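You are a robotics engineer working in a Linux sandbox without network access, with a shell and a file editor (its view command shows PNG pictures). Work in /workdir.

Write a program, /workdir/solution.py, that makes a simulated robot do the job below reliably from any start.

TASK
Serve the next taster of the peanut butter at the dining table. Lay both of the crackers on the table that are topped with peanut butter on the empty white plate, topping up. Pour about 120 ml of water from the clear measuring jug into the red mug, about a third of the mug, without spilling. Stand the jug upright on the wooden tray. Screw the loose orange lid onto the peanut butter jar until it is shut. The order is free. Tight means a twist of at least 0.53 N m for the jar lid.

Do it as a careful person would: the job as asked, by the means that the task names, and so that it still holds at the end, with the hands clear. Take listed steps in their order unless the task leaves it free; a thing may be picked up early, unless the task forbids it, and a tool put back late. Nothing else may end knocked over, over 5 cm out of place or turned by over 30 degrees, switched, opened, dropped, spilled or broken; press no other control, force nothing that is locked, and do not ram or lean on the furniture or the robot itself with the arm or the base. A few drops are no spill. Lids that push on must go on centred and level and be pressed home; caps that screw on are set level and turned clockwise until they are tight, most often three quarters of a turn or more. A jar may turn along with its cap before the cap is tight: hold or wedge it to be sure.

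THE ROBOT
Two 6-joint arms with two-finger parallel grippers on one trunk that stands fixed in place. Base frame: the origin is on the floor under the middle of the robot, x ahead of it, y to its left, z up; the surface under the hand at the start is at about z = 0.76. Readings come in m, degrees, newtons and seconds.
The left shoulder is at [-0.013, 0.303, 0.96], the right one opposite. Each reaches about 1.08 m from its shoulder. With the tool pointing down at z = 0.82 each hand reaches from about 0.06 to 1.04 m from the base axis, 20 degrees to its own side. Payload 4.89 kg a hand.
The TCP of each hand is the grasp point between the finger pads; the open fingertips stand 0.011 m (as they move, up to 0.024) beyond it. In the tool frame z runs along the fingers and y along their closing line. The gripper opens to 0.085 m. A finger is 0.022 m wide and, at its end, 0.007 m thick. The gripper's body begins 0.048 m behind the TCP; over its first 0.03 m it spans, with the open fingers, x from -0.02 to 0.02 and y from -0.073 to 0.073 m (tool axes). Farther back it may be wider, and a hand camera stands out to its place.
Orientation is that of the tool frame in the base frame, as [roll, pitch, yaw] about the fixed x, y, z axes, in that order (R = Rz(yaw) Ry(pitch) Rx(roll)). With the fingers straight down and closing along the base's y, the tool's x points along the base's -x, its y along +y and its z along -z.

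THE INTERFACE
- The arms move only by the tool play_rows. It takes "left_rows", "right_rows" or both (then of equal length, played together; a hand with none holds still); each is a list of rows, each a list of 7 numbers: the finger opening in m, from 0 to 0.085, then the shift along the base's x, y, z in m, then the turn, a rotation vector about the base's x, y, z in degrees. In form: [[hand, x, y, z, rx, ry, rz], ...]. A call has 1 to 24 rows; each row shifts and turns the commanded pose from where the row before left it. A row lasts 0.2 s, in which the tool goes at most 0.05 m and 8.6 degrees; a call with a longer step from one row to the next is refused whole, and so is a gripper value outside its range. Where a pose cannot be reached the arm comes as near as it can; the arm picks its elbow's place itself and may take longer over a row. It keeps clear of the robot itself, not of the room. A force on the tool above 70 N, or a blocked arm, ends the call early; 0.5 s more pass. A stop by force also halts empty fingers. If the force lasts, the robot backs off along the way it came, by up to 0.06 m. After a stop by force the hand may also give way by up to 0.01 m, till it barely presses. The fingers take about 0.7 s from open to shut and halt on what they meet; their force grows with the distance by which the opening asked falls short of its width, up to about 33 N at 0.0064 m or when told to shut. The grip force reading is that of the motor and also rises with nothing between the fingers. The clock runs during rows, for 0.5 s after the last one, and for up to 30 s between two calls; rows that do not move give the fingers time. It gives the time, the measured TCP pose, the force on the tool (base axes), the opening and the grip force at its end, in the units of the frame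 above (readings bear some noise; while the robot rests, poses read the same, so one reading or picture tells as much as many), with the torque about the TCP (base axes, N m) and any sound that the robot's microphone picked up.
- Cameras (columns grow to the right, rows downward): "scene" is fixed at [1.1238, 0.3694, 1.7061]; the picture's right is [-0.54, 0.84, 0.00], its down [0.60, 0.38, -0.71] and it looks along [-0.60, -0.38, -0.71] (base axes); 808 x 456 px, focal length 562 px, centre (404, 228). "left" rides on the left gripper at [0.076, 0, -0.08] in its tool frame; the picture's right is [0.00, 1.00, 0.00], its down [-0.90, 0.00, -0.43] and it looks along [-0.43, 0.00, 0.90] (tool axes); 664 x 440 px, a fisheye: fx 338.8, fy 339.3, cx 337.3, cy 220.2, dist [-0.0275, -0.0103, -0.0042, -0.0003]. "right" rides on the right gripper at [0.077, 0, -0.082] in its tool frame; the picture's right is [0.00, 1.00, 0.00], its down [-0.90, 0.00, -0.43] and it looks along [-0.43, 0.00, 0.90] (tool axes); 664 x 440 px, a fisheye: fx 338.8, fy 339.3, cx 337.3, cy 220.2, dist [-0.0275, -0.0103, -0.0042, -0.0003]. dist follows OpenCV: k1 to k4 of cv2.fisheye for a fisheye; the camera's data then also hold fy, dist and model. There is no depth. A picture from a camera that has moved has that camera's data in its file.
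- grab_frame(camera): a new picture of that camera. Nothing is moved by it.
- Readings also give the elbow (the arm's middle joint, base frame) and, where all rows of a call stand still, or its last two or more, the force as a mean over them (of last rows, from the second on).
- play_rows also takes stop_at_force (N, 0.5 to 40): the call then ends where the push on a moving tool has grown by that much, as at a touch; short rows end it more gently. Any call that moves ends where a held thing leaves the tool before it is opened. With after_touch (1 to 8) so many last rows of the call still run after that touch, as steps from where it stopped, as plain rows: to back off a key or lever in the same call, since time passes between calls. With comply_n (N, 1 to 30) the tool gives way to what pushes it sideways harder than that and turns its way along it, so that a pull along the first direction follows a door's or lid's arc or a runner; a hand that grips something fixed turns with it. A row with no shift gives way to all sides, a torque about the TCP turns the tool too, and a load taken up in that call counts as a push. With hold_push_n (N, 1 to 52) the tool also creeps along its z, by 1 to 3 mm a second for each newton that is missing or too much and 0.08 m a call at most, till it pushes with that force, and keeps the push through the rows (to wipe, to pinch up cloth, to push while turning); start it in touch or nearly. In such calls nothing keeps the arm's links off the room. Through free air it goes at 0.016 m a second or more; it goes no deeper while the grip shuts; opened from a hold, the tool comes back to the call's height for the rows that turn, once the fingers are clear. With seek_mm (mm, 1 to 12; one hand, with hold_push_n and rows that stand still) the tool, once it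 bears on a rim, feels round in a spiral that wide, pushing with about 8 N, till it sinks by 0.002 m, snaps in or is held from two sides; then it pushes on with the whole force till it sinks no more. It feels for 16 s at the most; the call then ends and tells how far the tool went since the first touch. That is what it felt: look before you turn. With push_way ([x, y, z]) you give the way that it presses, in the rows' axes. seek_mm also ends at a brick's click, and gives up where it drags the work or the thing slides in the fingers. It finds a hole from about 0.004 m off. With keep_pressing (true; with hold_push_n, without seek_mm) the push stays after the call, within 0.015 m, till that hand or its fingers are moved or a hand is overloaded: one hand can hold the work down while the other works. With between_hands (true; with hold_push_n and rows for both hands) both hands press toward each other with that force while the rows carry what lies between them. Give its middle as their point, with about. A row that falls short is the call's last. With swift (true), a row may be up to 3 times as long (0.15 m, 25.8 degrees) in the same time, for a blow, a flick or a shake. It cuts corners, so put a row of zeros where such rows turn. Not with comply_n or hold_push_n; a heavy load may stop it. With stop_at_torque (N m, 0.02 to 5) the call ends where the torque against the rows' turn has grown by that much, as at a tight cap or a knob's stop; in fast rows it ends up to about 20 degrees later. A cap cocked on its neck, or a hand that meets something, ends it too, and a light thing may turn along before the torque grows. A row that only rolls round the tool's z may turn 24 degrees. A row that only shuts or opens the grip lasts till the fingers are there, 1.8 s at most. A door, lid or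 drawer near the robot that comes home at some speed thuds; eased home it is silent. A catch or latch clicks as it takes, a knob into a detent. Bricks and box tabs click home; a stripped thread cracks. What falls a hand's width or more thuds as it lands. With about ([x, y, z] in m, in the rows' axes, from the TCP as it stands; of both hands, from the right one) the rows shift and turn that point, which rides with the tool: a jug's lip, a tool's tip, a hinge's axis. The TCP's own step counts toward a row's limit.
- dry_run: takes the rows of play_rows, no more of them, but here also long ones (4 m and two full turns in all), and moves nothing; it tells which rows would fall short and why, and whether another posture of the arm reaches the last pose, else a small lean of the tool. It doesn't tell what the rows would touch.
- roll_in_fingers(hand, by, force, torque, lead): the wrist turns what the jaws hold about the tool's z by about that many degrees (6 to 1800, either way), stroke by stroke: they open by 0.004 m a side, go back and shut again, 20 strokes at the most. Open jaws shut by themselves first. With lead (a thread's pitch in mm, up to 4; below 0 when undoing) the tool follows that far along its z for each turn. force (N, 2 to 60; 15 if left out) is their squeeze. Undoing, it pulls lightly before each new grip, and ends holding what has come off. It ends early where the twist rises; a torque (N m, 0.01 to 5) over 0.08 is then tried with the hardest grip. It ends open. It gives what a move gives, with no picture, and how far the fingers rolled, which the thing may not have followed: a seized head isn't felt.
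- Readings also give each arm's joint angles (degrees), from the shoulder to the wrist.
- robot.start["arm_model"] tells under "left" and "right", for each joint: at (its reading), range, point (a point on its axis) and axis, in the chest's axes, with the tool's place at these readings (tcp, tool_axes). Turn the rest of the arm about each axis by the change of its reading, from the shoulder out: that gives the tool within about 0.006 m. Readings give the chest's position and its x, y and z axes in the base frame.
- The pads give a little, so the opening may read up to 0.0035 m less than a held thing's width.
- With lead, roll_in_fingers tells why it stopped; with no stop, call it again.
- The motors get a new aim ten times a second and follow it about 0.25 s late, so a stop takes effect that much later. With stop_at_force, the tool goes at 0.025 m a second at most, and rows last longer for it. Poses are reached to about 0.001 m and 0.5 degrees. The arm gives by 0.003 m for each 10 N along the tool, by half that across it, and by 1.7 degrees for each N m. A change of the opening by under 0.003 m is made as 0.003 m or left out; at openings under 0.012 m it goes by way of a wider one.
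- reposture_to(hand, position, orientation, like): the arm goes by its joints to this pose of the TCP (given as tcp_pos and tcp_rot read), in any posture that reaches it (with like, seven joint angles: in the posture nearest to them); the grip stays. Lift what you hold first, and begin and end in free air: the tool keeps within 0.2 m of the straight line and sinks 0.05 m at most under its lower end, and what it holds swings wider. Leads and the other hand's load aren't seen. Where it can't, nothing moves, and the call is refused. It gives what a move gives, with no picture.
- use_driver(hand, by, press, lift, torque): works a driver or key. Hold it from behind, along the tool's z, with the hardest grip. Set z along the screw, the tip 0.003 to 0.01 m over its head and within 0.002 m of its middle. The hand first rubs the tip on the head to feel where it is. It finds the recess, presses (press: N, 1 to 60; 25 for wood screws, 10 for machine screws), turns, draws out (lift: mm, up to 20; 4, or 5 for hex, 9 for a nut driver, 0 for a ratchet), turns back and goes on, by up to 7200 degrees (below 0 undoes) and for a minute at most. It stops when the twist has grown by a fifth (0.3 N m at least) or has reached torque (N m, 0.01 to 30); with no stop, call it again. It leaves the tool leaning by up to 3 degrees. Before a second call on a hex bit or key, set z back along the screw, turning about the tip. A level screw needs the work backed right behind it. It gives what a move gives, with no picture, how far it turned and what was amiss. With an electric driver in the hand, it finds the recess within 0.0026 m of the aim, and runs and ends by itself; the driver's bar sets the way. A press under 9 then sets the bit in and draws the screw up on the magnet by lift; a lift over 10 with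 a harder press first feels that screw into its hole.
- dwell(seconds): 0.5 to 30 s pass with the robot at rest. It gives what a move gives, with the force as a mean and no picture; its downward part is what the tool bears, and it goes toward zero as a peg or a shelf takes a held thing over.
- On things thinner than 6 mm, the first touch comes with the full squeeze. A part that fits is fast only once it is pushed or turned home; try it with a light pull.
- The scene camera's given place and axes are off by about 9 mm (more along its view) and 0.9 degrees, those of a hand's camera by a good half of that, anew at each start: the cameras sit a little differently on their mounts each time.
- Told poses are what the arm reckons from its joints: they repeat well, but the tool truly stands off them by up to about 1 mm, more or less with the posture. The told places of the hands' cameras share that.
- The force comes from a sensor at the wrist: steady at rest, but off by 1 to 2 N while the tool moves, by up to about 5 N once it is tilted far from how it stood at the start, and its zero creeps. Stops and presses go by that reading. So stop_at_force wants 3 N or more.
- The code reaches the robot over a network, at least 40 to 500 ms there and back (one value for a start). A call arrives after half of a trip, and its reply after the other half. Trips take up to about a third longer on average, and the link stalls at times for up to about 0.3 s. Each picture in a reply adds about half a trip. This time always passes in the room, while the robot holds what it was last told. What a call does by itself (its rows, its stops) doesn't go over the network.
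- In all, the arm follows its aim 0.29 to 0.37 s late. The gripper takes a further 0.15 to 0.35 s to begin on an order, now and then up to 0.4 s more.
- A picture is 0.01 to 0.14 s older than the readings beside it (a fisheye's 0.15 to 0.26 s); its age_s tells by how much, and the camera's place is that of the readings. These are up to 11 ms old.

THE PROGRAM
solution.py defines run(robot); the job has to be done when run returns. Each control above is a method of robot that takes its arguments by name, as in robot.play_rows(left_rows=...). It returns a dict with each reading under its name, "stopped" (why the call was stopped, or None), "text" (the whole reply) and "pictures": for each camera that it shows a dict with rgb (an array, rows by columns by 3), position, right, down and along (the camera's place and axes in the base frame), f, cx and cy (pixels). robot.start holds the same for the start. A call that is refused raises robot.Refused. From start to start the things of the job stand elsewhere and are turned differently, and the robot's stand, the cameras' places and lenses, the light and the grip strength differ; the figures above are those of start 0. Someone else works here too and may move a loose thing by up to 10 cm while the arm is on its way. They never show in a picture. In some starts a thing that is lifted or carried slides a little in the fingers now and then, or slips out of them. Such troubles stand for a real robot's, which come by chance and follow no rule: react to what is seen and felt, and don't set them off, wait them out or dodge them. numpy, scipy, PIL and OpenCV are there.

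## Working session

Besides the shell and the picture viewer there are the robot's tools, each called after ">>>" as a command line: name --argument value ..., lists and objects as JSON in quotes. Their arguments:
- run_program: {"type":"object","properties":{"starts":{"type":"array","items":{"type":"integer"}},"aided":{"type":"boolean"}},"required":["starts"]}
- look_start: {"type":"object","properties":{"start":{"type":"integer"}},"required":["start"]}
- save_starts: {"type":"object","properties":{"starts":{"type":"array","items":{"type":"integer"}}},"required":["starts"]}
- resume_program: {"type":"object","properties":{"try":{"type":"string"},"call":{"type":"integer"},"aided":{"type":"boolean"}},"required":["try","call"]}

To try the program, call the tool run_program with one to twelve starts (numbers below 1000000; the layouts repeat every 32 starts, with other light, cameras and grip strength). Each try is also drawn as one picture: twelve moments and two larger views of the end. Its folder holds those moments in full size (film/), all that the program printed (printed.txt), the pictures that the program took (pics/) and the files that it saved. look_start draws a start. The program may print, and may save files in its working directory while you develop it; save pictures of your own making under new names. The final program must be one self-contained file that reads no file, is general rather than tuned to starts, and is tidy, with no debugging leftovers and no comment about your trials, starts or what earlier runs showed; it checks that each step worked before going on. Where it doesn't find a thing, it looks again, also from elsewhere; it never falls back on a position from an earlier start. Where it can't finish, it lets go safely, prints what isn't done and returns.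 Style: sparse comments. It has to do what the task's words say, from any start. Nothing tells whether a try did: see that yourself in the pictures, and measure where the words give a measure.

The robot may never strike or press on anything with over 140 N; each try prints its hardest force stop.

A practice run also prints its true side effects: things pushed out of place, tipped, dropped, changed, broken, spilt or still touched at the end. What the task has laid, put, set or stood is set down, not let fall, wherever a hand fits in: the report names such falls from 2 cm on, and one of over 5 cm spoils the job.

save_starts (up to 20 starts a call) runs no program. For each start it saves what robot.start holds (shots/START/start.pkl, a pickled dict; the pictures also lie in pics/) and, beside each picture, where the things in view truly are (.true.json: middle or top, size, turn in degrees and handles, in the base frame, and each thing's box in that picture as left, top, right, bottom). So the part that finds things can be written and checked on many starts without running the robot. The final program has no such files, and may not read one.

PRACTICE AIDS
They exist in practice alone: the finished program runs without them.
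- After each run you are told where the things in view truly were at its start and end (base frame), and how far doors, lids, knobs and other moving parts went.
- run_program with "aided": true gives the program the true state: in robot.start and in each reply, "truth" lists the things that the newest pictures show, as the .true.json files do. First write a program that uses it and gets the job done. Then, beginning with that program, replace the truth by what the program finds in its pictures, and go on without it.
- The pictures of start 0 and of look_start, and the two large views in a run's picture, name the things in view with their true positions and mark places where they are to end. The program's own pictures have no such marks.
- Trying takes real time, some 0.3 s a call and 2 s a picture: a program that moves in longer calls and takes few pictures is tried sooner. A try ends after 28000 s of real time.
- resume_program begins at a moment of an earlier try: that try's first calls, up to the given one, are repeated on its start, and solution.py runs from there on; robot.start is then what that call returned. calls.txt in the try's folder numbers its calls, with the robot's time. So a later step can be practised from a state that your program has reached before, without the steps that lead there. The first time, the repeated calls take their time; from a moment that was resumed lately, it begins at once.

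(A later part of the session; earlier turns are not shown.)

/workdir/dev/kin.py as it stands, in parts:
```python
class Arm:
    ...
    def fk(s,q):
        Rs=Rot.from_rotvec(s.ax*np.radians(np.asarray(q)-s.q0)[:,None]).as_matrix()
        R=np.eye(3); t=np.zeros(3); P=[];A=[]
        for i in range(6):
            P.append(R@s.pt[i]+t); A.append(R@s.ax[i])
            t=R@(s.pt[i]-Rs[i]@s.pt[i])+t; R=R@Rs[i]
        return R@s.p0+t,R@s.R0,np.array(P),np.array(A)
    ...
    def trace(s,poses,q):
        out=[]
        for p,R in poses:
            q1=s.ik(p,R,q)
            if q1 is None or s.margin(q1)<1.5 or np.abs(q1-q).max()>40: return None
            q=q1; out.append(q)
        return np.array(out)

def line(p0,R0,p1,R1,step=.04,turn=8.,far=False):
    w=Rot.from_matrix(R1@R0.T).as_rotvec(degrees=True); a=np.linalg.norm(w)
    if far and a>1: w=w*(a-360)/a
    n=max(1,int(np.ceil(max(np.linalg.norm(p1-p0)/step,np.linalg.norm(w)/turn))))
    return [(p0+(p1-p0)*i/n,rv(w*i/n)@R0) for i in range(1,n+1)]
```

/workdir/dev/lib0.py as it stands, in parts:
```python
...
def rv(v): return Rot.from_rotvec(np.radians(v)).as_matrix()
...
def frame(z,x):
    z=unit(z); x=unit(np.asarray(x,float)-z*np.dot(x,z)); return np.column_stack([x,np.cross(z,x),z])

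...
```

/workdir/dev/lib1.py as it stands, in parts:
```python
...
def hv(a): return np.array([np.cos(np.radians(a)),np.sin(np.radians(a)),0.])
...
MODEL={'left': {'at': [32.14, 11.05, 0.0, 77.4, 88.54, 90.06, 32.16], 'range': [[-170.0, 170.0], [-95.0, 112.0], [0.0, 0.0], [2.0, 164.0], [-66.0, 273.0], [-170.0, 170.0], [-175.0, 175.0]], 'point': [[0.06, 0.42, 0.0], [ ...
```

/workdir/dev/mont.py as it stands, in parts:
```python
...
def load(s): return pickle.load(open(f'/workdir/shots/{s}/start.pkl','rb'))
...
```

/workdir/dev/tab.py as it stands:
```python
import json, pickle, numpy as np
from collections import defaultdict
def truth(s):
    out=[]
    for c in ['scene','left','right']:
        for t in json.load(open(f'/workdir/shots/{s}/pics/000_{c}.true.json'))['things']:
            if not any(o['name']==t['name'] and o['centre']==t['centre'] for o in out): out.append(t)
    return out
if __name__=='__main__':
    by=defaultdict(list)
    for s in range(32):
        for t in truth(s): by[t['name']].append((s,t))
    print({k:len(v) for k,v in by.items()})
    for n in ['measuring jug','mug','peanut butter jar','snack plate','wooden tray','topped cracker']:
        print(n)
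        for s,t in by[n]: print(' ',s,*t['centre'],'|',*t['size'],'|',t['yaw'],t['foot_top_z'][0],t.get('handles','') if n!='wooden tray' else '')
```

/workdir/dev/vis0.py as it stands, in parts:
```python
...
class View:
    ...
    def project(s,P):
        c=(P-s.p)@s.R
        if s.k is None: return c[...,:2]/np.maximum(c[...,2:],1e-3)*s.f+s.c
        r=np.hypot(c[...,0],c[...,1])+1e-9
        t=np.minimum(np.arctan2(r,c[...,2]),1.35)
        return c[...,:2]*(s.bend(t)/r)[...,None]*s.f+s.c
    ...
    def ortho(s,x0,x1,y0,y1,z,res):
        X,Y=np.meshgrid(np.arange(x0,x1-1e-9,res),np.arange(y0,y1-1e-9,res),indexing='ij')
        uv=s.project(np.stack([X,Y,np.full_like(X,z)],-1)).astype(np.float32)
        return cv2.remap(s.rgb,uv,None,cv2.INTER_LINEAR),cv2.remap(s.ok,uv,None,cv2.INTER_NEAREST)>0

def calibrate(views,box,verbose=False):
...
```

View /workdir/out/a.png

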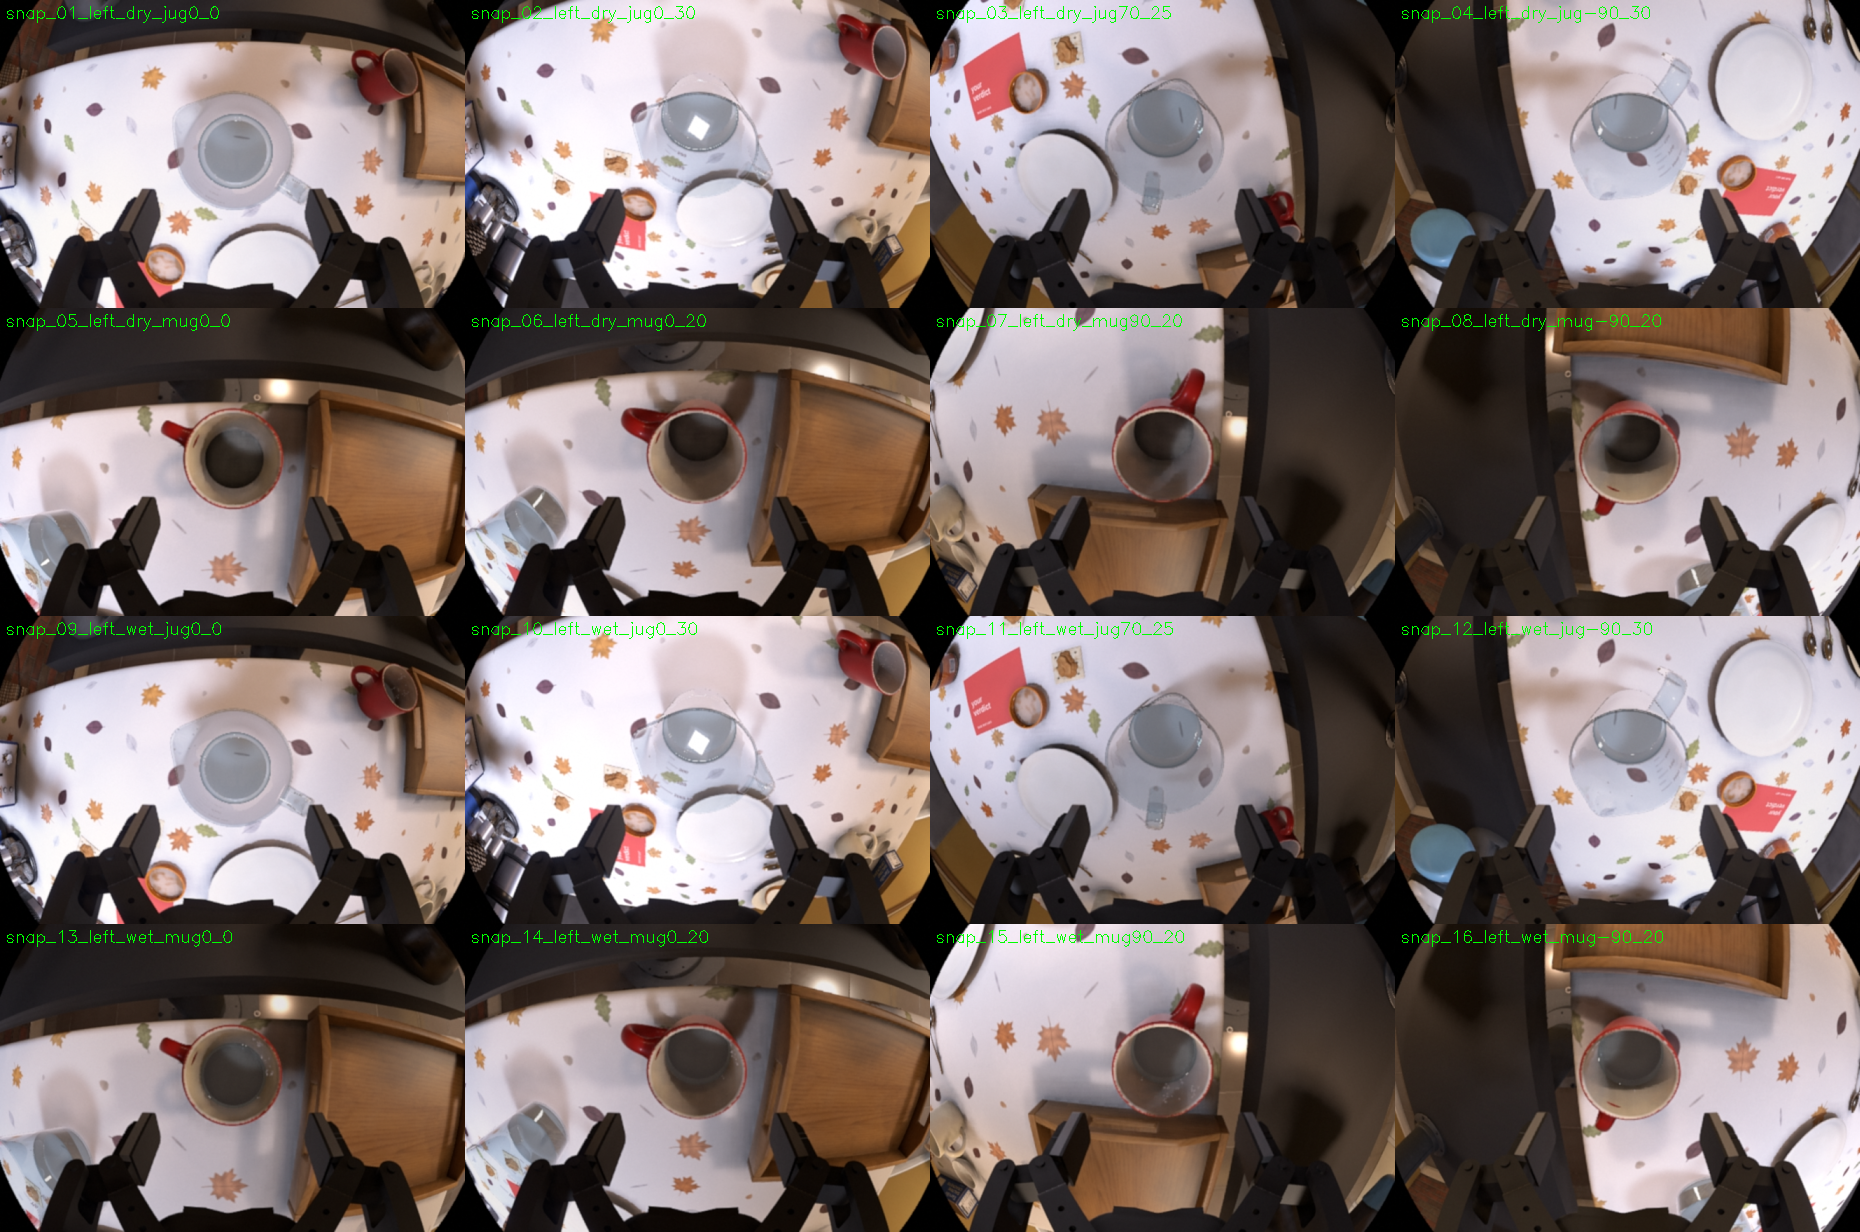

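```bash
cd /workdir; cat > dev/c6.py <<'E'
exec(open('dev/lib0.py').read()); exec(open('dev/kin.py').read()); exec(open('dev/vis0.py').read()); exec(open('dev/lib1.py').read())
import glob
from scipy.optimize import minimize
S=[pickle.load(open(f,'rb')) for f in sorted(glob.glob('runs/010_start0/snap*'))]
fl=calibrate([View(s) for s in S[:8]],(.2,.7,-.35,.3),True)
a=np.arange(0,360,3.); D=np.stack([np.cos(np.radians(a)),np.sin(np.radians(a)),0*a],-1)
def fit(V,c,z0s,r0,tag,chan,rim=None,sign=0):
    for v in V:
        l=np.log(cv2.GaussianBlur(v.rgb.astype(np.float32),(0,0),.7)+5); v.f32=chan(l)
    def score(x):
        tot=0
        for v in V:
            P=np.array([x[0],x[1],x[3]])/1e3+x[2]/1e3*D
            f=lambda d:cv2.remap(v.f32,v.project(P+d*D)[None].astype(np.float32),None,cv2.INTER_LINEAR)[0]
            g=f(.001)-f(-.001); g=np.abs(g) if sign==0 else g*sign
            if rim is not None:
                k=(.855-P[0,2])/(v.p[2]-P[0,2]); g=g[np.linalg.norm((P+(v.p-P)*k)[:,:2]-rim[:2],axis=1)<.033]
            tot+=np.clip(g,-.3,.3).sum()
        return -tot
    best=None
    for z0 in z0s:
        x=np.r_[c[:2],r0,z0]*1e3
        r=minimize(score,x,method='Nelder-Mead',options=dict(initial_simplex=x+np.vstack([np.zeros(4),np.eye(4)])))
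        print(tag,r.x,r.fun)
        if best is None or r.fun<best.fun: best=r
    x=best.x/1e3; ims=[]
    for v in V:
        w=x[2]*1.6
        im=v.ortho(x[0]-w,x[0]+w,x[1]-w,x[1]+w,x[3],w/150)[0][:,:,::-1].copy()
        if rim is not None: im=np.clip(im*2.,0,255).astype(np.uint8)
        for d in D[::3]: cv2.circle(im,(int(round(150+d[1]*x[2]/w*150)),int(round(150+d[0]*x[2]/w*150))),1,(0,255,0),-1)
        ims.append(im[:300,:300])
    return np.hstack(ims)
jug=np.array([.404,-.119,0])-.0135*hv(58); mug=np.array([.263,.11,.76])-.019*hv(-115)
V=[View(s,fl) for s in S]
o=[fit(V[0:4],jug,(.812,.816,.82),.05,'jug before',lambda l:l[...,0]),fit(V[8:12],jug,(.8,.804,.808),.05,'jug after',lambda l:l[...,0]),
 fit(V[4:8],mug,(.765,.77,.775),.031,'floor',lambda l:l.mean(2),mug,1),fit(V[12:16],mug,(.792,.797,.802),.0335,'water',lambda l:l[...,2]-l[...,0],mug,-1)]
cv2.imwrite('out/a.png',np.vstack(o))
E
python3 dev/c6.py
```

```text
423 pairs, median 0.22 inl 0.76 [  4.17   1.54 -13.99  -0.65  -0.44   0.14] [0.0575 0.055  0.035  0.0075 0.0075 0.005 ]
449 pairs, median 0.164 inl 0.84 [  4.11   1.6  -13.93  -0.64  -0.43   0.13] [0.0525 0.055  0.035  0.0075 0.0075 0.005 ]
jug before [ 396.8618 -130.5461   48.8451  813.611 ] -42.45033264160156
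jug before [ 396.9999 -130.3812   51.3659  817.3594] -86.37982940673828
jug before [ 397.0175 -130.3478   51.231   817.8565] -86.39987182617188
jug after [ 396.9932 -131.0253   51.1165  805.2828] -83.98014068603516
jug after [ 397.0093 -131.0044   51.1211  805.178 ] -83.95272827148438
jug after [ 396.971  -131.0026   51.0877  805.3779] -83.96955871582031
floor [271.8487 126.7505  34.3846 767.3525] -77.86591339111328
floor [271.4993 126.923   33.6189 769.4379] -79.00889587402344
floor [271.0234 127.3661  32.1081 774.9269] -79.7962875366211
water [271.761  126.7456  33.8423 793.7842] -30.557270050048828
water [271.7349 126.9227  33.6544 794.6729] -30.763648986816406
water [271.8082 126.8336  33.6528 794.7089] -30.789323806762695
```

View /workdir/out/a.png

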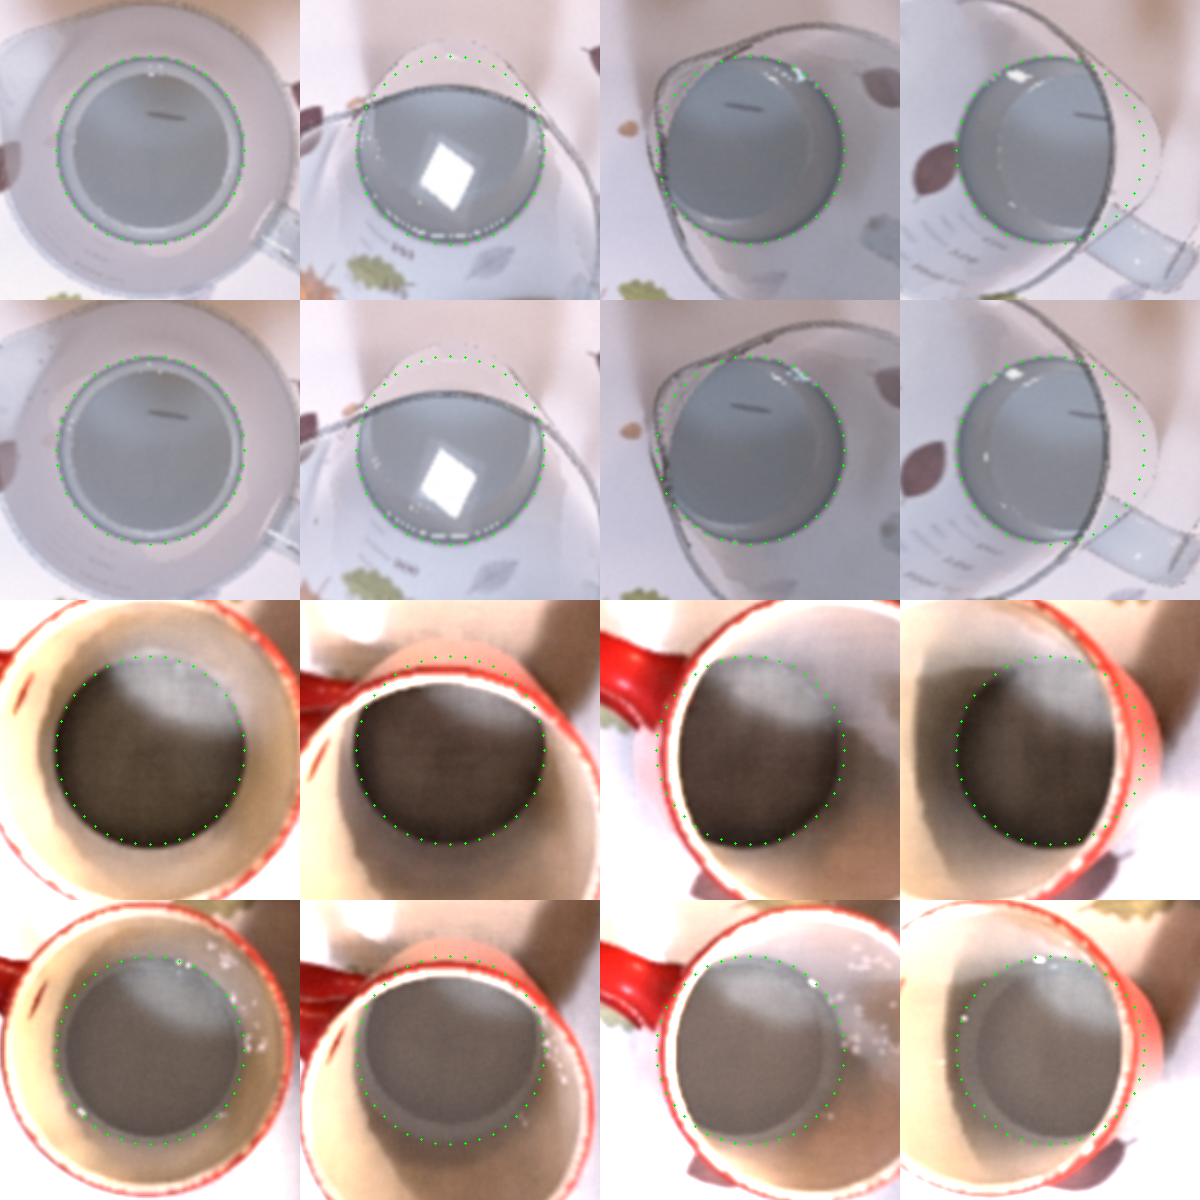

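```bash
cd /workdir
cat > dev/map.py <<'E'
import sys; sys.path.insert(0,'dev')
from tab import *
import cv2
ims=[]
for s in range(32):
    im=np.full((330,430,3),255,np.uint8); k=260
    f=lambda x,y:(int(190-y*k),int(310-x*k))
    for x in(.2,.4,.6,.8,1.): cv2.line(im,f(x,-1),f(x,1),(230,230,230))
    for y in np.arange(-.8,.7,.2): cv2.line(im,f(0,y),f(1.2,y),(230,230,230) if abs(y)>.01 else (180,180,180))
    for t in truth(s):
        c=t['centre']; z=t['size']
        if max(z[:2])>.6 or c[2]<.74: continue
        a=np.radians(t.get('yaw') or 0); R=np.array([[np.cos(a),-np.sin(a)],[np.sin(a),np.cos(a)]])
        P=np.array([f(*(c[:2]+R@[u*z[0]/2,v*z[1]/2])) for u,v in((1,1),(1,-1),(-1,-1),(-1,1))])
        n=t['name']; col=(0,140,255) if 'jar' in n or 'lid' in n else (255,0,0) if 'jug' in n else (0,160,0) if 'topped' in n else (0,0,255) if n=='mug' else (0,0,0) if t['foot_top_z'][1]>.83 else (150,150,150)
        cv2.polylines(im,[P],True,col,1); cv2.putText(im,n[:7],f(c[0],c[1]+.05),0,.28,col)
    cv2.putText(im,str(s),(5,20),0,.6,(0,0,0)); cv2.rectangle(im,(0,0),(429,329),(0,0,0)); ims.append(im)
for j in(0,1): cv2.imwrite(f'out/map{j}.png',np.vstack([np.hstack(ims[j*16+i*4:j*16+i*4+4]) for i in range(4)]))
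E
python3 dev/map.py; python3 -c "
import sys; sys.path.insert(0,'dev')
from tab import *
for t in truth(0): print(t['name'],t['centre'],t['size'],t['yaw'],t['foot_top_z'])"
```

```text
topped cracker [0.564, -0.432, 0.762] [0.053, 0.053, 0.004] -31.0 [0.76, 0.764]
snack plate [0.62, -0.08, 0.77] [0.2, 0.197, 0.02] -180.0 [0.76, 0.78]
topped cracker [0.503, -0.284, 0.762] [0.053, 0.053, 0.004] 75.0 [0.76, 0.764]
measuring jug [0.404, -0.119, 0.832] [0.173, 0.12, 0.145] 58.0 [0.76, 0.905]
mug [0.263, 0.11, 0.807] [0.116, 0.078, 0.095] -115.0 [0.76, 0.855]
wooden tray [0.335, 0.376, 0.791] [0.34, 0.25, 0.062] -95.0 [0.76, 0.822]
peanut butter jar [0.778, -0.453, 0.808] [0.072, 0.071, 0.096] 126.0 [0.76, 0.856]
mini pumpkin [0.39, -0.728, 0.957] [0.109, 0.109, 0.07] -160.0 [0.922, 0.992]
pine cone [0.629, -0.709, 0.943] [0.08, 0.08, 0.093] -160.0 [0.897, 0.99]
silk flower bunch [0.374, -0.855, 1.049] [0.288, 0.231, 0.242] 180.0 [0.928, 1.17]
pepper shaker cap [0.603, -0.682, 0.864] [0.041, 0.041, 0.054] -180.0 [0.837, 0.891]Traceback (most recent call last):
  File "/workdir/dev/map.py", line 11, in <module>
    c=t['centre']; z=t['size']
                     ~^^^^^^^^
KeyError: 'size'
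Traceback (most recent call last):
  File "<string>", line 4, in <module>
    for t in truth(0): print(t['name'],t['centre'],t['size'],t['yaw'],t['foot_top_z'])
                                                   ~^^^^^^^^
KeyError: 'size'
```

View /workdir/out/map0.png

```text
The path /workdir/out/map0.png does not exist. Please provide a valid path.
```

View /workdir/out/map1.png

```text
The path /workdir/out/map1.png does not exist. Please provide a valid path.
```

```bash
cd /workdir; sed -i "s/        c=t\['centre'\]; z=t\['size'\]/        if 'size' not in t: continue\n        c=t['centre']; z=t['size']/" dev/map.py; python3 dev/map.py; python3 -c "
import sys; sys.path.insert(0,'dev')
from tab import *
for t in truth(0)[11:]: print(t['name'],t.get('centre'),t.get('size'),t.get('yaw'),t.get('foot_top_z'))"
```

```text
frozen button [0.443, -0.674, 0.837] None None None
painted pumpkin [0.592, -0.818, 0.983] [0.107, 0.107, 0.079] 180.0 [0.943, 1.023]
reheat button [0.443, -0.674, 0.813] None None None
salt shaker cap [0.663, -0.682, 0.864] [0.041, 0.041, 0.054] -180.0 [0.837, 0.891]
brew button [0.82, -0.662, 1.02] None None None
```

View /workdir/out/map0.png

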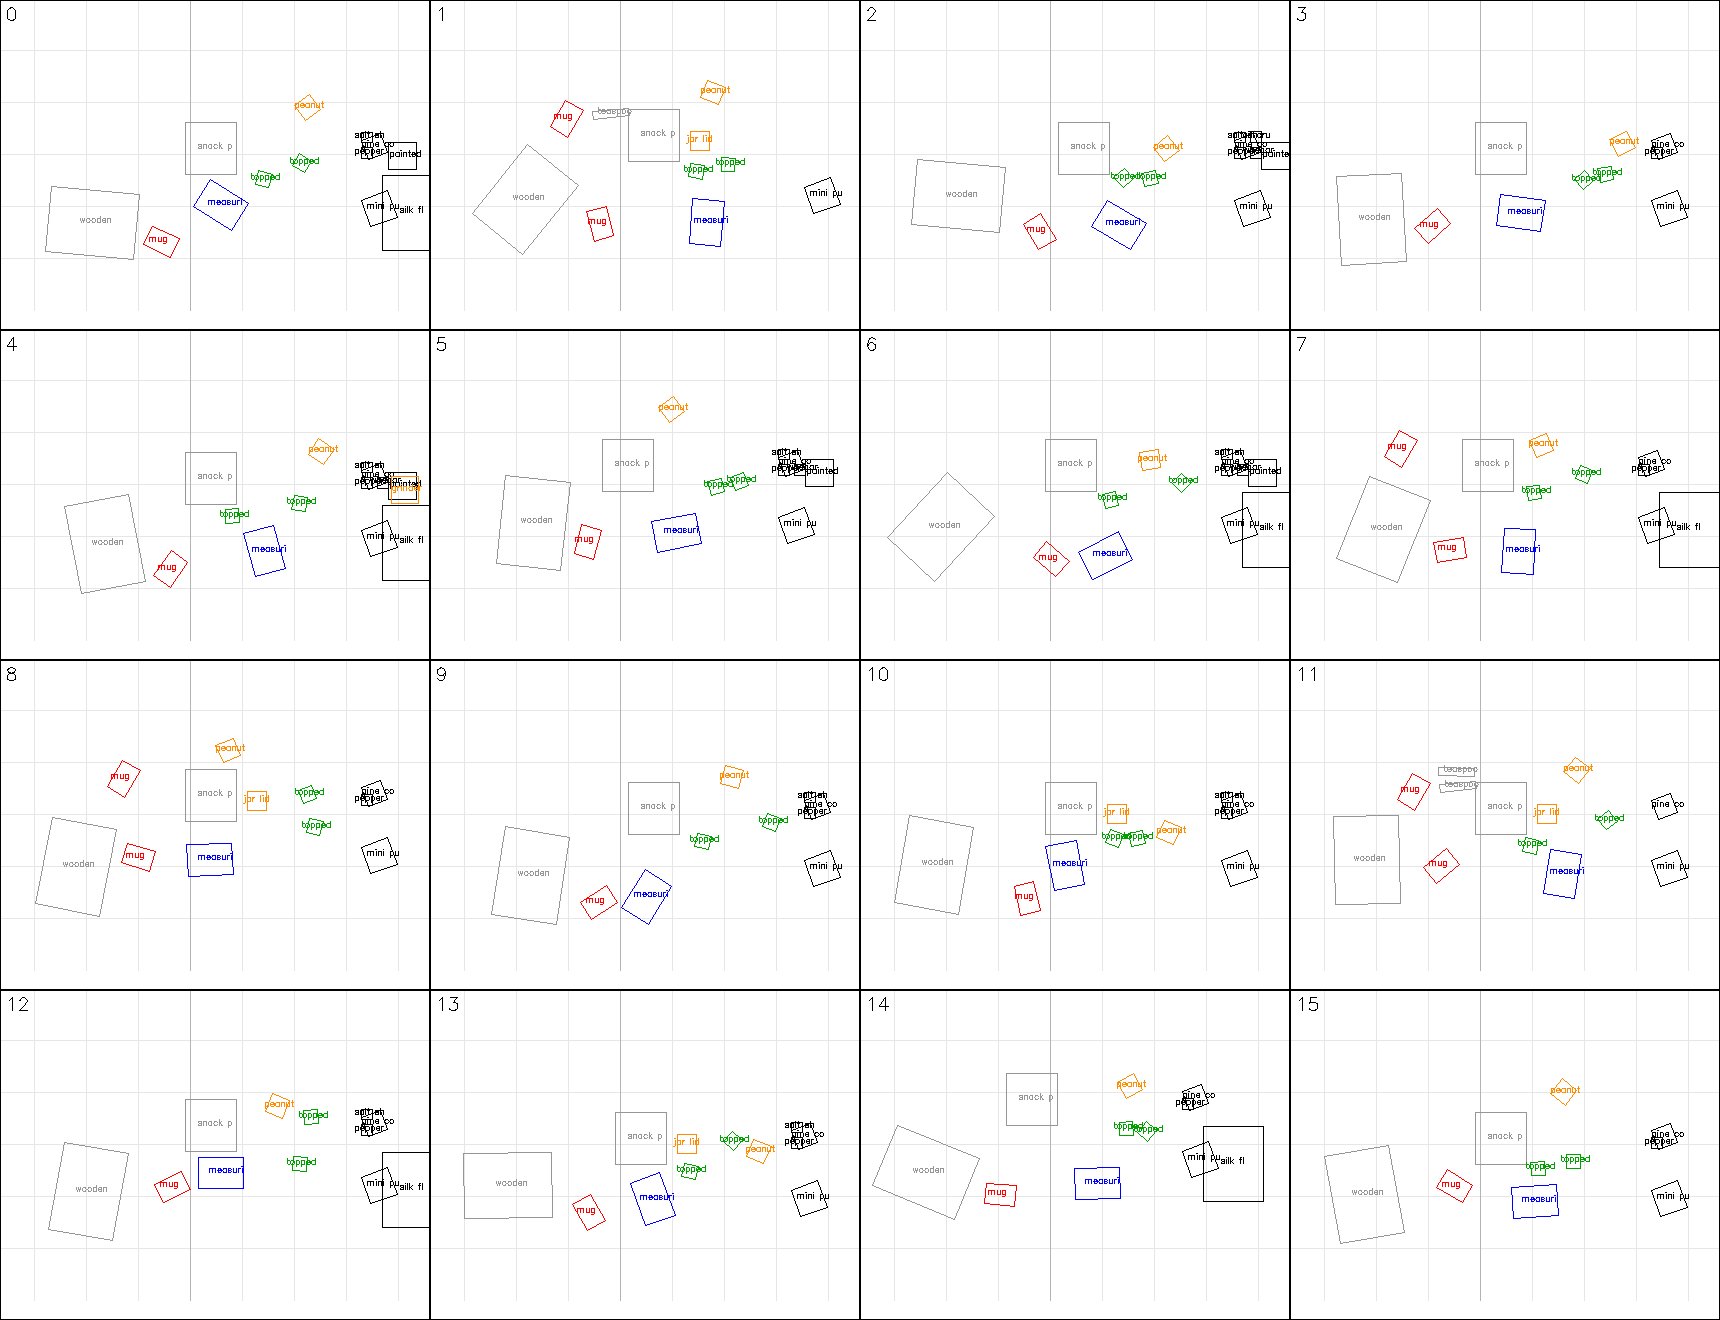

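View /workdir/out/map1.png

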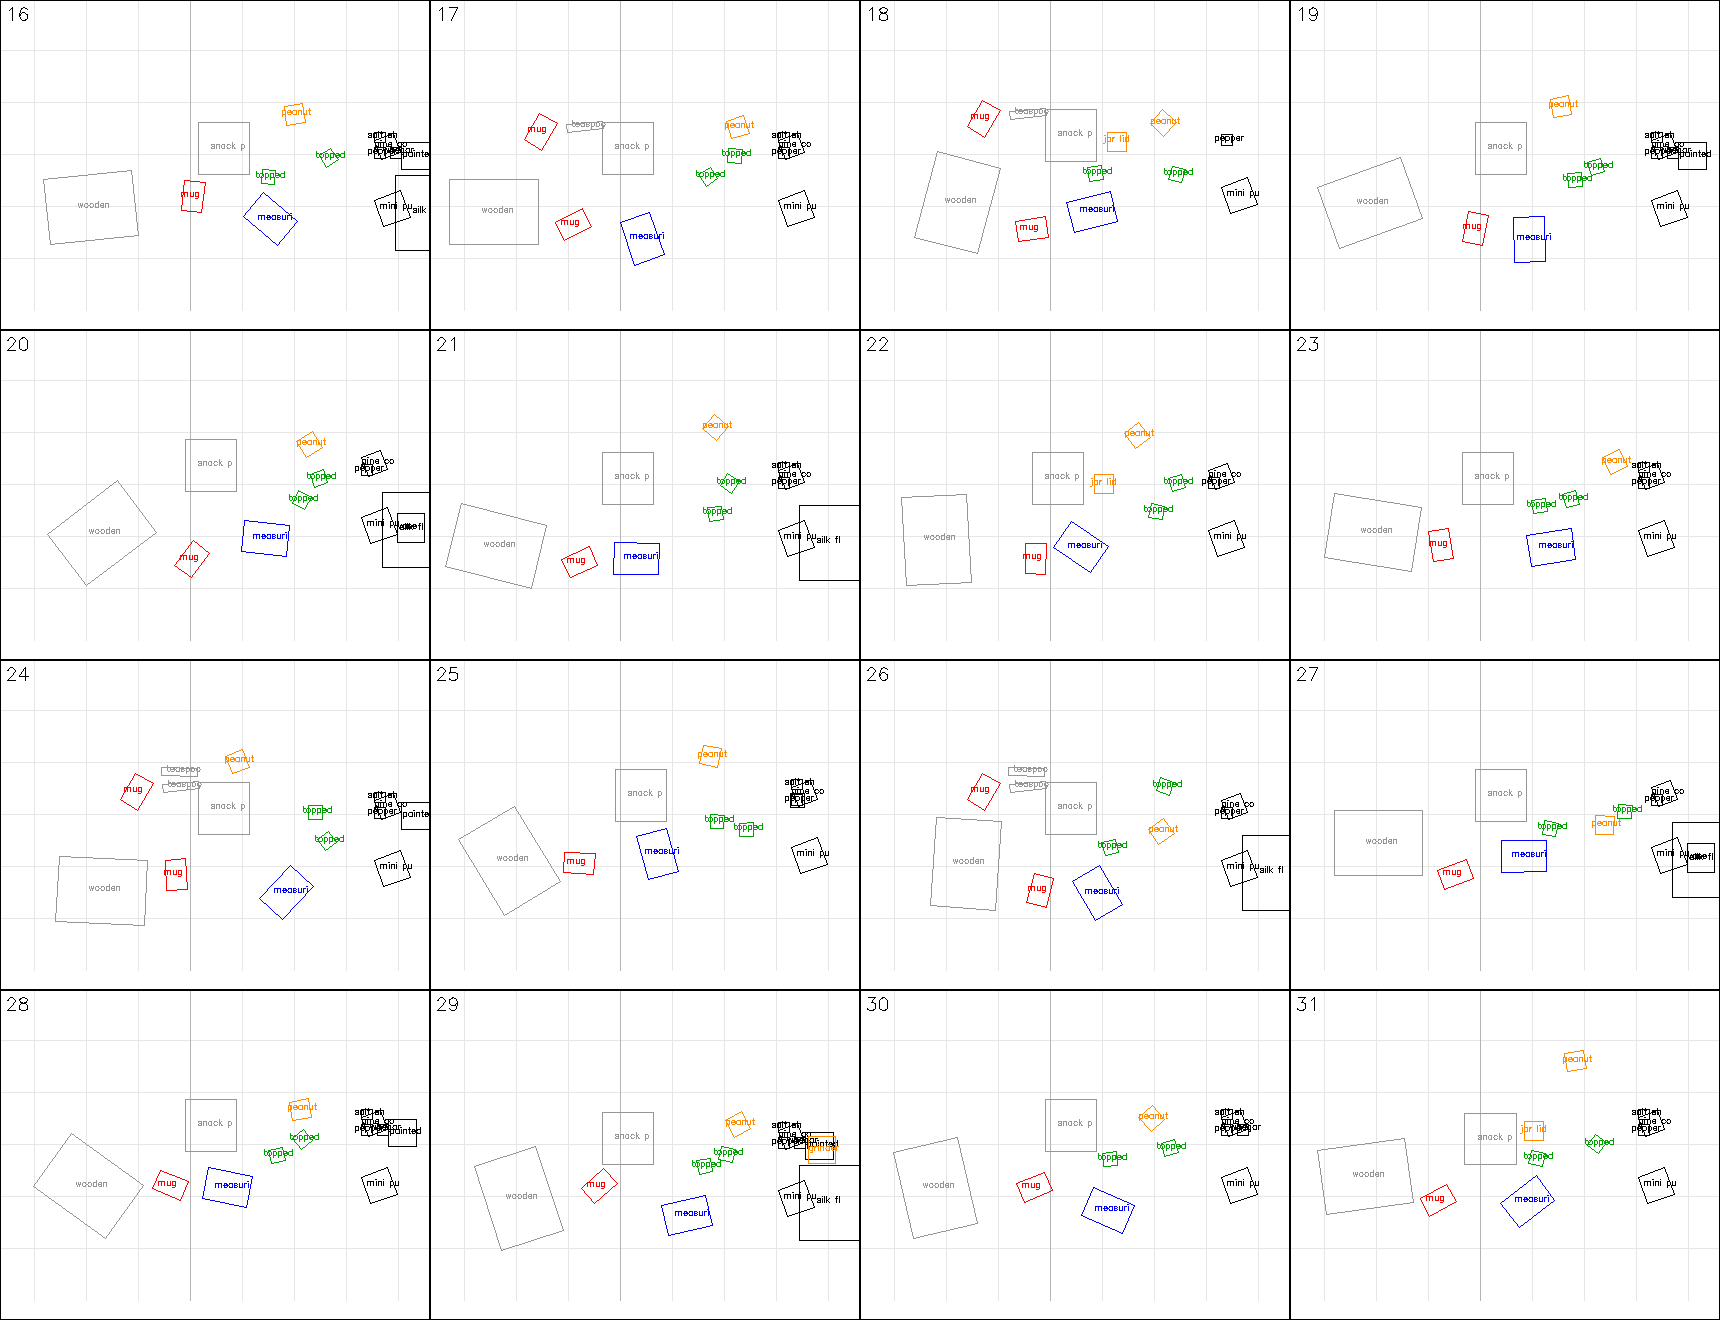

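```bash
cd /workdir; cat > dev/k3.py <<'E'
for f in 'lib0 kin vis0 lib1'.split(): exec(open(f'dev/{f}.py').read())
A={h:Arm(MODEL[h],np.array([0,0,.96])) for h in MODEL}
def aim(az,el): return hv(az)*np.cos(np.radians(el))+Z*np.sin(np.radians(el))
def go(h,*poses):
    a=A[h]; q=a.q0; p,R=a.fk(q)[:2]; worst=90
    for p1,R1 in poses:
        for far in(0,1):
            Q=a.trace(line(p,R,np.array(p1),R1,.02,4,far),q)
            if Q is not None: break
        else: return None
        q=Q[-1]; p,R=np.array(p1),R1; worst=min(worst,np.abs(Q[:,4]).min())
    P=a.fk(q)[2]
    return f"q={q.round(0)} w1={P[3].round(2)} w2={P[4].round(2)} minq5={worst:.0f}"
if __name__=='__main__':
  for W in((.42,-.17),(.45,-.2),(.38,-.2)):
    for az in(60,75,90,100,110,120,135):
        z=aim(az,-18); p=np.r_[W,.795]-.005*hv(az)
        print('hold',W,az,go('right',(p+[0,0,.2],frame(-Z,hv(az))),(p+[0,0,.2],frame(z,Z)),(p,frame(z,Z))))
  for H in((.45,-.1,.95),(.5,-.05,.95),(.42,-.15,.95)):
    for az in(60,70,110,120):
        z=aim(az,0)
        for xr in('up','side'):
            x=Z if xr=='up' else np.cross(z,Z)
            Rr=frame(z,x); 
            print('over',H,az,xr,'R',go('right',(H,rv(np.cross(z,-Z)*90)@Rr),(H,Rr)))
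            for sg in(1,-1):
                Rl=frame(-z,sg*Rr[:,1]); print('      L',Rl[:,0].round(1),go('left',(H,rv(np.cross(-z,-Z)*90)@Rl),(H,Rl)))
E
python3 dev/k3.py
```

```text
hold (0.42, -0.17) 60 None
hold (0.42, -0.17) 75 q=[-22.  40. 154. 174.  19.  68.] w1=[ 0.22 -0.48  0.91] w2=[ 0.27 -0.36  0.91] minq5=19
hold (0.42, -0.17) 90 q=[-19.  30. 142. 126.  26.  41.] w1=[ 0.31 -0.5   0.94] w2=[ 0.35 -0.38  0.94] minq5=26
hold (0.42, -0.17) 100 q=[-17.  30. 134. 110.  32.  31.] w1=[ 0.37 -0.51  0.95] w2=[ 0.4  -0.38  0.95] minq5=32
hold (0.42, -0.17) 110 q=[-14.  32. 126.  99.  38.  25.] w1=[ 0.42 -0.5   0.96] w2=[ 0.45 -0.38  0.96] minq5=38
hold (0.42, -0.17) 120 q=[-11.  35. 119.  90.  44.  20.] w1=[ 0.47 -0.49  0.96] w2=[ 0.49 -0.37  0.96] minq5=44
hold (0.42, -0.17) 135 q=[ -6.  39. 109.  80.  53.  14.] w1=[ 0.54 -0.46  0.96] w2=[ 0.55 -0.33  0.96] minq5=53
hold (0.45, -0.2) 60 q=[-26.  61. 155. 229.  18. 103.] w1=[ 0.19 -0.48  0.85] w2=[ 0.24 -0.36  0.85] minq5=18
hold (0.45, -0.2) 75 q=[-25.  35. 150. 156.  21.  60.] w1=[ 0.26 -0.5   0.92] w2=[ 0.31 -0.39  0.92] minq5=21
hold (0.45, -0.2) 90 q=[-22.  30. 137. 118.  28.  37.] w1=[ 0.34 -0.53  0.95] w2=[ 0.39 -0.41  0.95] minq5=28
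hold (0.45, -0.2) 100 q=[-20.  32. 129. 104.  34.  28.] w1=[ 0.4  -0.53  0.95] w2=[ 0.44 -0.41  0.95] minq5=34
hold (0.45, -0.2) 110 q=[-17.  34. 121.  93.  40.  23.] w1=[ 0.45 -0.53  0.96] w2=[ 0.48 -0.41  0.96] minq5=40
hold (0.45, -0.2) 120 q=[-13.  37. 114.  86.  46.  18.] w1=[ 0.5  -0.52  0.96] w2=[ 0.53 -0.39  0.96] minq5=46
hold (0.45, -0.2) 135 q=[ -8.  41. 104.  77.  55.  13.] w1=[ 0.56 -0.49  0.96] w2=[ 0.58 -0.36  0.96] minq5=55
hold (0.38, -0.2) 60 None
hold (0.38, -0.2) 75 q=[-33.  31. 159. 147.  25.  44.] w1=[ 0.19 -0.49  0.94] w2=[ 0.26 -0.39  0.94] minq5=25
hold (0.38, -0.2) 90 q=[-27.  26. 147. 119.  32.  31.] w1=[ 0.27 -0.52  0.95] w2=[ 0.33 -0.41  0.95] minq5=32
hold (0.38, -0.2) 100 q=[-24.  27. 139. 107.  38.  25.] w1=[ 0.32 -0.53  0.96] w2=[ 0.37 -0.41  0.96] minq5=38
hold (0.38, -0.2) 110 q=[-20.  29. 132.  98.  43.  20.] w1=[ 0.37 -0.53  0.96] w2=[ 0.42 -0.41  0.96] minq5=43
hold (0.38, -0.2) 120 q=[-16.  32. 125.  92.  48.  17.] w1=[ 0.42 -0.51  0.96] w2=[ 0.46 -0.39  0.96] minq5=48
hold (0.38, -0.2) 135 q=[-10.  35. 116.  83.  57.  12.] w1=[ 0.49 -0.49  0.96] w2=[ 0.51 -0.36  0.96] minq5=57
over (0.45, -0.1, 0.95) 60 up R None
      L [ 0.9 -0.5  0. ] None
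      L [-0.9  0.5  0. ] q=[ 18.  40.  88.  37.  12. -90.] w1=[0.61 0.23 1.05] w2=[0.57 0.11 1.05] minq5=12
over (0.45, -0.1, 0.95) 60 side R None
      L [ 0.  0. -1.] None
      L [0. 0. 1.] q=[18. 40. 88. 37. 12. -0.] w1=[0.61 0.23 1.05] w2=[0.57 0.11 1.05] minq5=12
over (0.45, -0.1, 0.95) 70 up R None
      L [ 0.9 -0.3  0. ] None
      L [-0.9  0.3 -0. ] None
over (0.45, -0.1, 0.95) 70 side R None
      L [ 0.  0. -1.] None
      L [0. 0. 1.] None
over (0.45, -0.1, 0.95) 110 up R q=[ -5.  27. 110.  47.  25.   0.] w1=[ 0.52 -0.45  1.05] w2=[ 0.53 -0.33  1.05] minq5=25
      L [0.9 0.3 0. ] q=[ 25.  50. 119. 259.  45. -90.] w1=[0.42 0.24 0.85] w2=[0.37 0.13 0.85] minq5=45
      L [-0.9 -0.3  0. ] q=[ 25.  50. 119. 259.  45.  90.] w1=[0.42 0.24 0.85] w2=[0.37 0.13 0.85] minq5=45
over (0.45, -0.1, 0.95) 110 side R None
      L [ 0.  0. -1.] q=[ 25.  50. 119. 259.  45.   0.] w1=[0.42 0.24 0.85] w2=[0.37 0.13 0.85] minq5=45
      L [-0.  0.  1.] None
over (0.45, -0.1, 0.95) 120 up R q=[ -3.  32. 102.  44.  33.   0.] w1=[ 0.57 -0.44  1.05] w2=[ 0.57 -0.31  1.05] minq5=33
      L [ 0.9  0.5 -0. ] q=[ 30.  49. 121. 260.  60. -90.] w1=[0.39 0.22 0.85] w2=[0.33 0.11 0.85] minq5=60
      L [-0.9 -0.5  0. ] q=[ 30.  49. 121. 260.  60.  90.] w1=[0.39 0.22 0.85] w2=[0.33 0.11 0.85] minq5=60
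over (0.45, -0.1, 0.95) 120 side R None
      L [-0.  0. -1.] q=[ 30.  49. 121. 260.  60.   0.] w1=[0.39 0.22 0.85] w2=[0.33 0.11 0.85] minq5=60
      L [0. 0. 1.] None
over (0.5, -0.05, 0.95) 60 up R None
      L [ 0.9 -0.5  0. ] None
      L [-0.9  0.5  0. ] q=[ 12.  42.  83.  35.  18. -90.] w1=[0.65 0.28 1.05] w2=[0.62 0.16 1.05] minq5=18
over (0.5, -0.05, 0.95) 60 side R q=[  5.  48. 130. 268.  35. -90.] w1=[ 0.39 -0.39  0.85] w2=[ 0.38 -0.26  0.85] minq5=35
      L [ 0.  0. -1.] None
      L [0. 0. 1.] q=[12. 42. 83. 35. 18. -0.] w1=[0.65 0.28 1.05] w2=[0.62 0.16 1.05] minq5=18
over (0.5, -0.05, 0.95) 70 up R None
      L [ 0.9 -0.3  0. ] None
      L [-0.9  0.3 -0. ] q=[ 11.  37.  92.  39.   9. -90.] w1=[0.61 0.3  1.05] w2=[0.58 0.18 1.05] minq5=9
over (0.5, -0.05, 0.95) 70 side R q=[  1.  49. 125. 264.  21. -90.] w1=[ 0.42 -0.4   0.85] w2=[ 0.42 -0.28  0.85] minq5=21
      L [ 0.  0. -1.] None
      L [0. 0. 1.] q=[11. 37. 92. 39.  9.  0.] w1=[0.61 0.3  1.05] w2=[0.58 0.18 1.05] minq5=9
over (0.5, -0.05, 0.95) 110 up R q=[ 1. 34. 99. 42. 19. -0.] w1=[ 0.58 -0.4   1.05] w2=[ 0.58 -0.28  1.05] minq5=19
      L [0.9 0.3 0. ] q=[ 16.  50. 117. 258.  36. -90.] w1=[0.45 0.3  0.85] w2=[0.42 0.18 0.85] minq5=36
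      L [-0.9 -0.3  0. ] q=[ 16.  50. 117. 258.  36.  90.] w1=[0.45 0.3  0.85] w2=[0.42 0.18 0.85] minq5=36
over (0.5, -0.05, 0.95) 110 side R q=[ 1. 34. 99. 42. 19. 90.] w1=[ 0.58 -0.4   1.05] w2=[ 0.58 -0.28  1.05] minq5=19
      L [ 0.  0. -1.] q=[ 16.  50. 117. 258.  36.   0.] w1=[0.45 0.3  0.85] w2=[0.42 0.18 0.85] minq5=36
      L [-0.  0.  1.] None
over (0.5, -0.05, 0.95) 120 up R q=[ 3. 38. 91. 39. 27.  0.] w1=[ 0.63 -0.39  1.05] w2=[ 0.62 -0.26  1.05] minq5=27
      L [ 0.9  0.5 -0. ] q=[ 20.  49. 121. 260.  50. -90.] w1=[0.42 0.28 0.85] w2=[0.38 0.16 0.85] minq5=50
      L [-0.9 -0.5  0. ] q=[ 20.  49. 121. 260.  50.  90.] w1=[0.42 0.28 0.85] w2=[0.38 0.16 0.85] minq5=50
over (0.5, -0.05, 0.95) 120 side R None
      L [-0.  0. -1.] q=[ 20.  49. 121. 260.  50.   0.] w1=[0.42 0.28 0.85] w2=[0.38 0.16 0.85] minq5=50
      L [0. 0. 1.] None
over (0.42, -0.15, 0.95) 60 up R None
      L [ 0.9 -0.5  0. ] None
      L [-0.9  0.5  0. ] q=[ 24.  40.  87.  37.   6. -90.] w1=[0.59 0.18 1.05] w2=[0.54 0.06 1.05] minq5=6
over (0.42, -0.15, 0.95) 60 side R None
      L [ 0.  0. -1.] None
      L [0. 0. 1.] q=[24. 40. 87. 37.  6.  0.] w1=[0.59 0.18 1.05] w2=[0.54 0.06 1.05] minq5=6
over (0.42, -0.15, 0.95) 70 up R None
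      L [ 0.9 -0.3  0. ] None
      L [-0.9  0.3 -0. ] None
over (0.42, -0.15, 0.95) 70 side R None
      L [ 0.  0. -1.] None
      L [0. 0. 1.] None
over (0.42, -0.15, 0.95) 110 up R q=[-12.  24. 116.  50.  32.   0.] w1=[ 0.48 -0.5   1.05] w2=[ 0.5  -0.38  1.05] minq5=32
      L [0.9 0.3 0. ] q=[ 33.  50. 116. 256.  53. -90.] w1=[0.41 0.18 0.85] w2=[0.34 0.08 0.85] minq5=53
      L [-0.9 -0.3  0. ] q=[ 33.  50. 116. 256.  53.  90.] w1=[0.41 0.18 0.85] w2=[0.34 0.08 0.85] minq5=53
over (0.42, -0.15, 0.95) 110 side R None
      L [ 0.  0. -1.] q=[ 33.  50. 116. 256.  53.   0.] w1=[0.41 0.18 0.85] w2=[0.34 0.08 0.85] minq5=53
      L [-0.  0.  1.] None
over (0.42, -0.15, 0.95) 120 up R q=[ -9.  28. 109.  47.  39.  -0.] w1=[ 0.52 -0.49  1.05] w2=[ 0.54 -0.36  1.05] minq5=39
      L [ 0.9  0.5 -0. ] q=[ 38.  50. 117. 257.  68. -90.] w1=[0.38 0.16 0.85] w2=[0.3  0.06 0.85] minq5=68
      L [-0.9 -0.5  0. ] q=[ 38.  50. 117. 257.  68.  90.] w1=[0.38 0.16 0.85] w2=[0.3  0.06 0.85] minq5=68
over (0.42, -0.15, 0.95) 120 side R q=[ -9.  28. 109.  47.  39.  90.] w1=[ 0.52 -0.49  1.05] w2=[ 0.54 -0.36  1.05] minq5=39
      L [-0.  0. -1.] q=[ 38.  50. 117. 257.  68.   0.] w1=[0.38 0.16 0.85] w2=[0.3  0.06 0.85] minq5=68
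      L [0. 0. 1.] None
```

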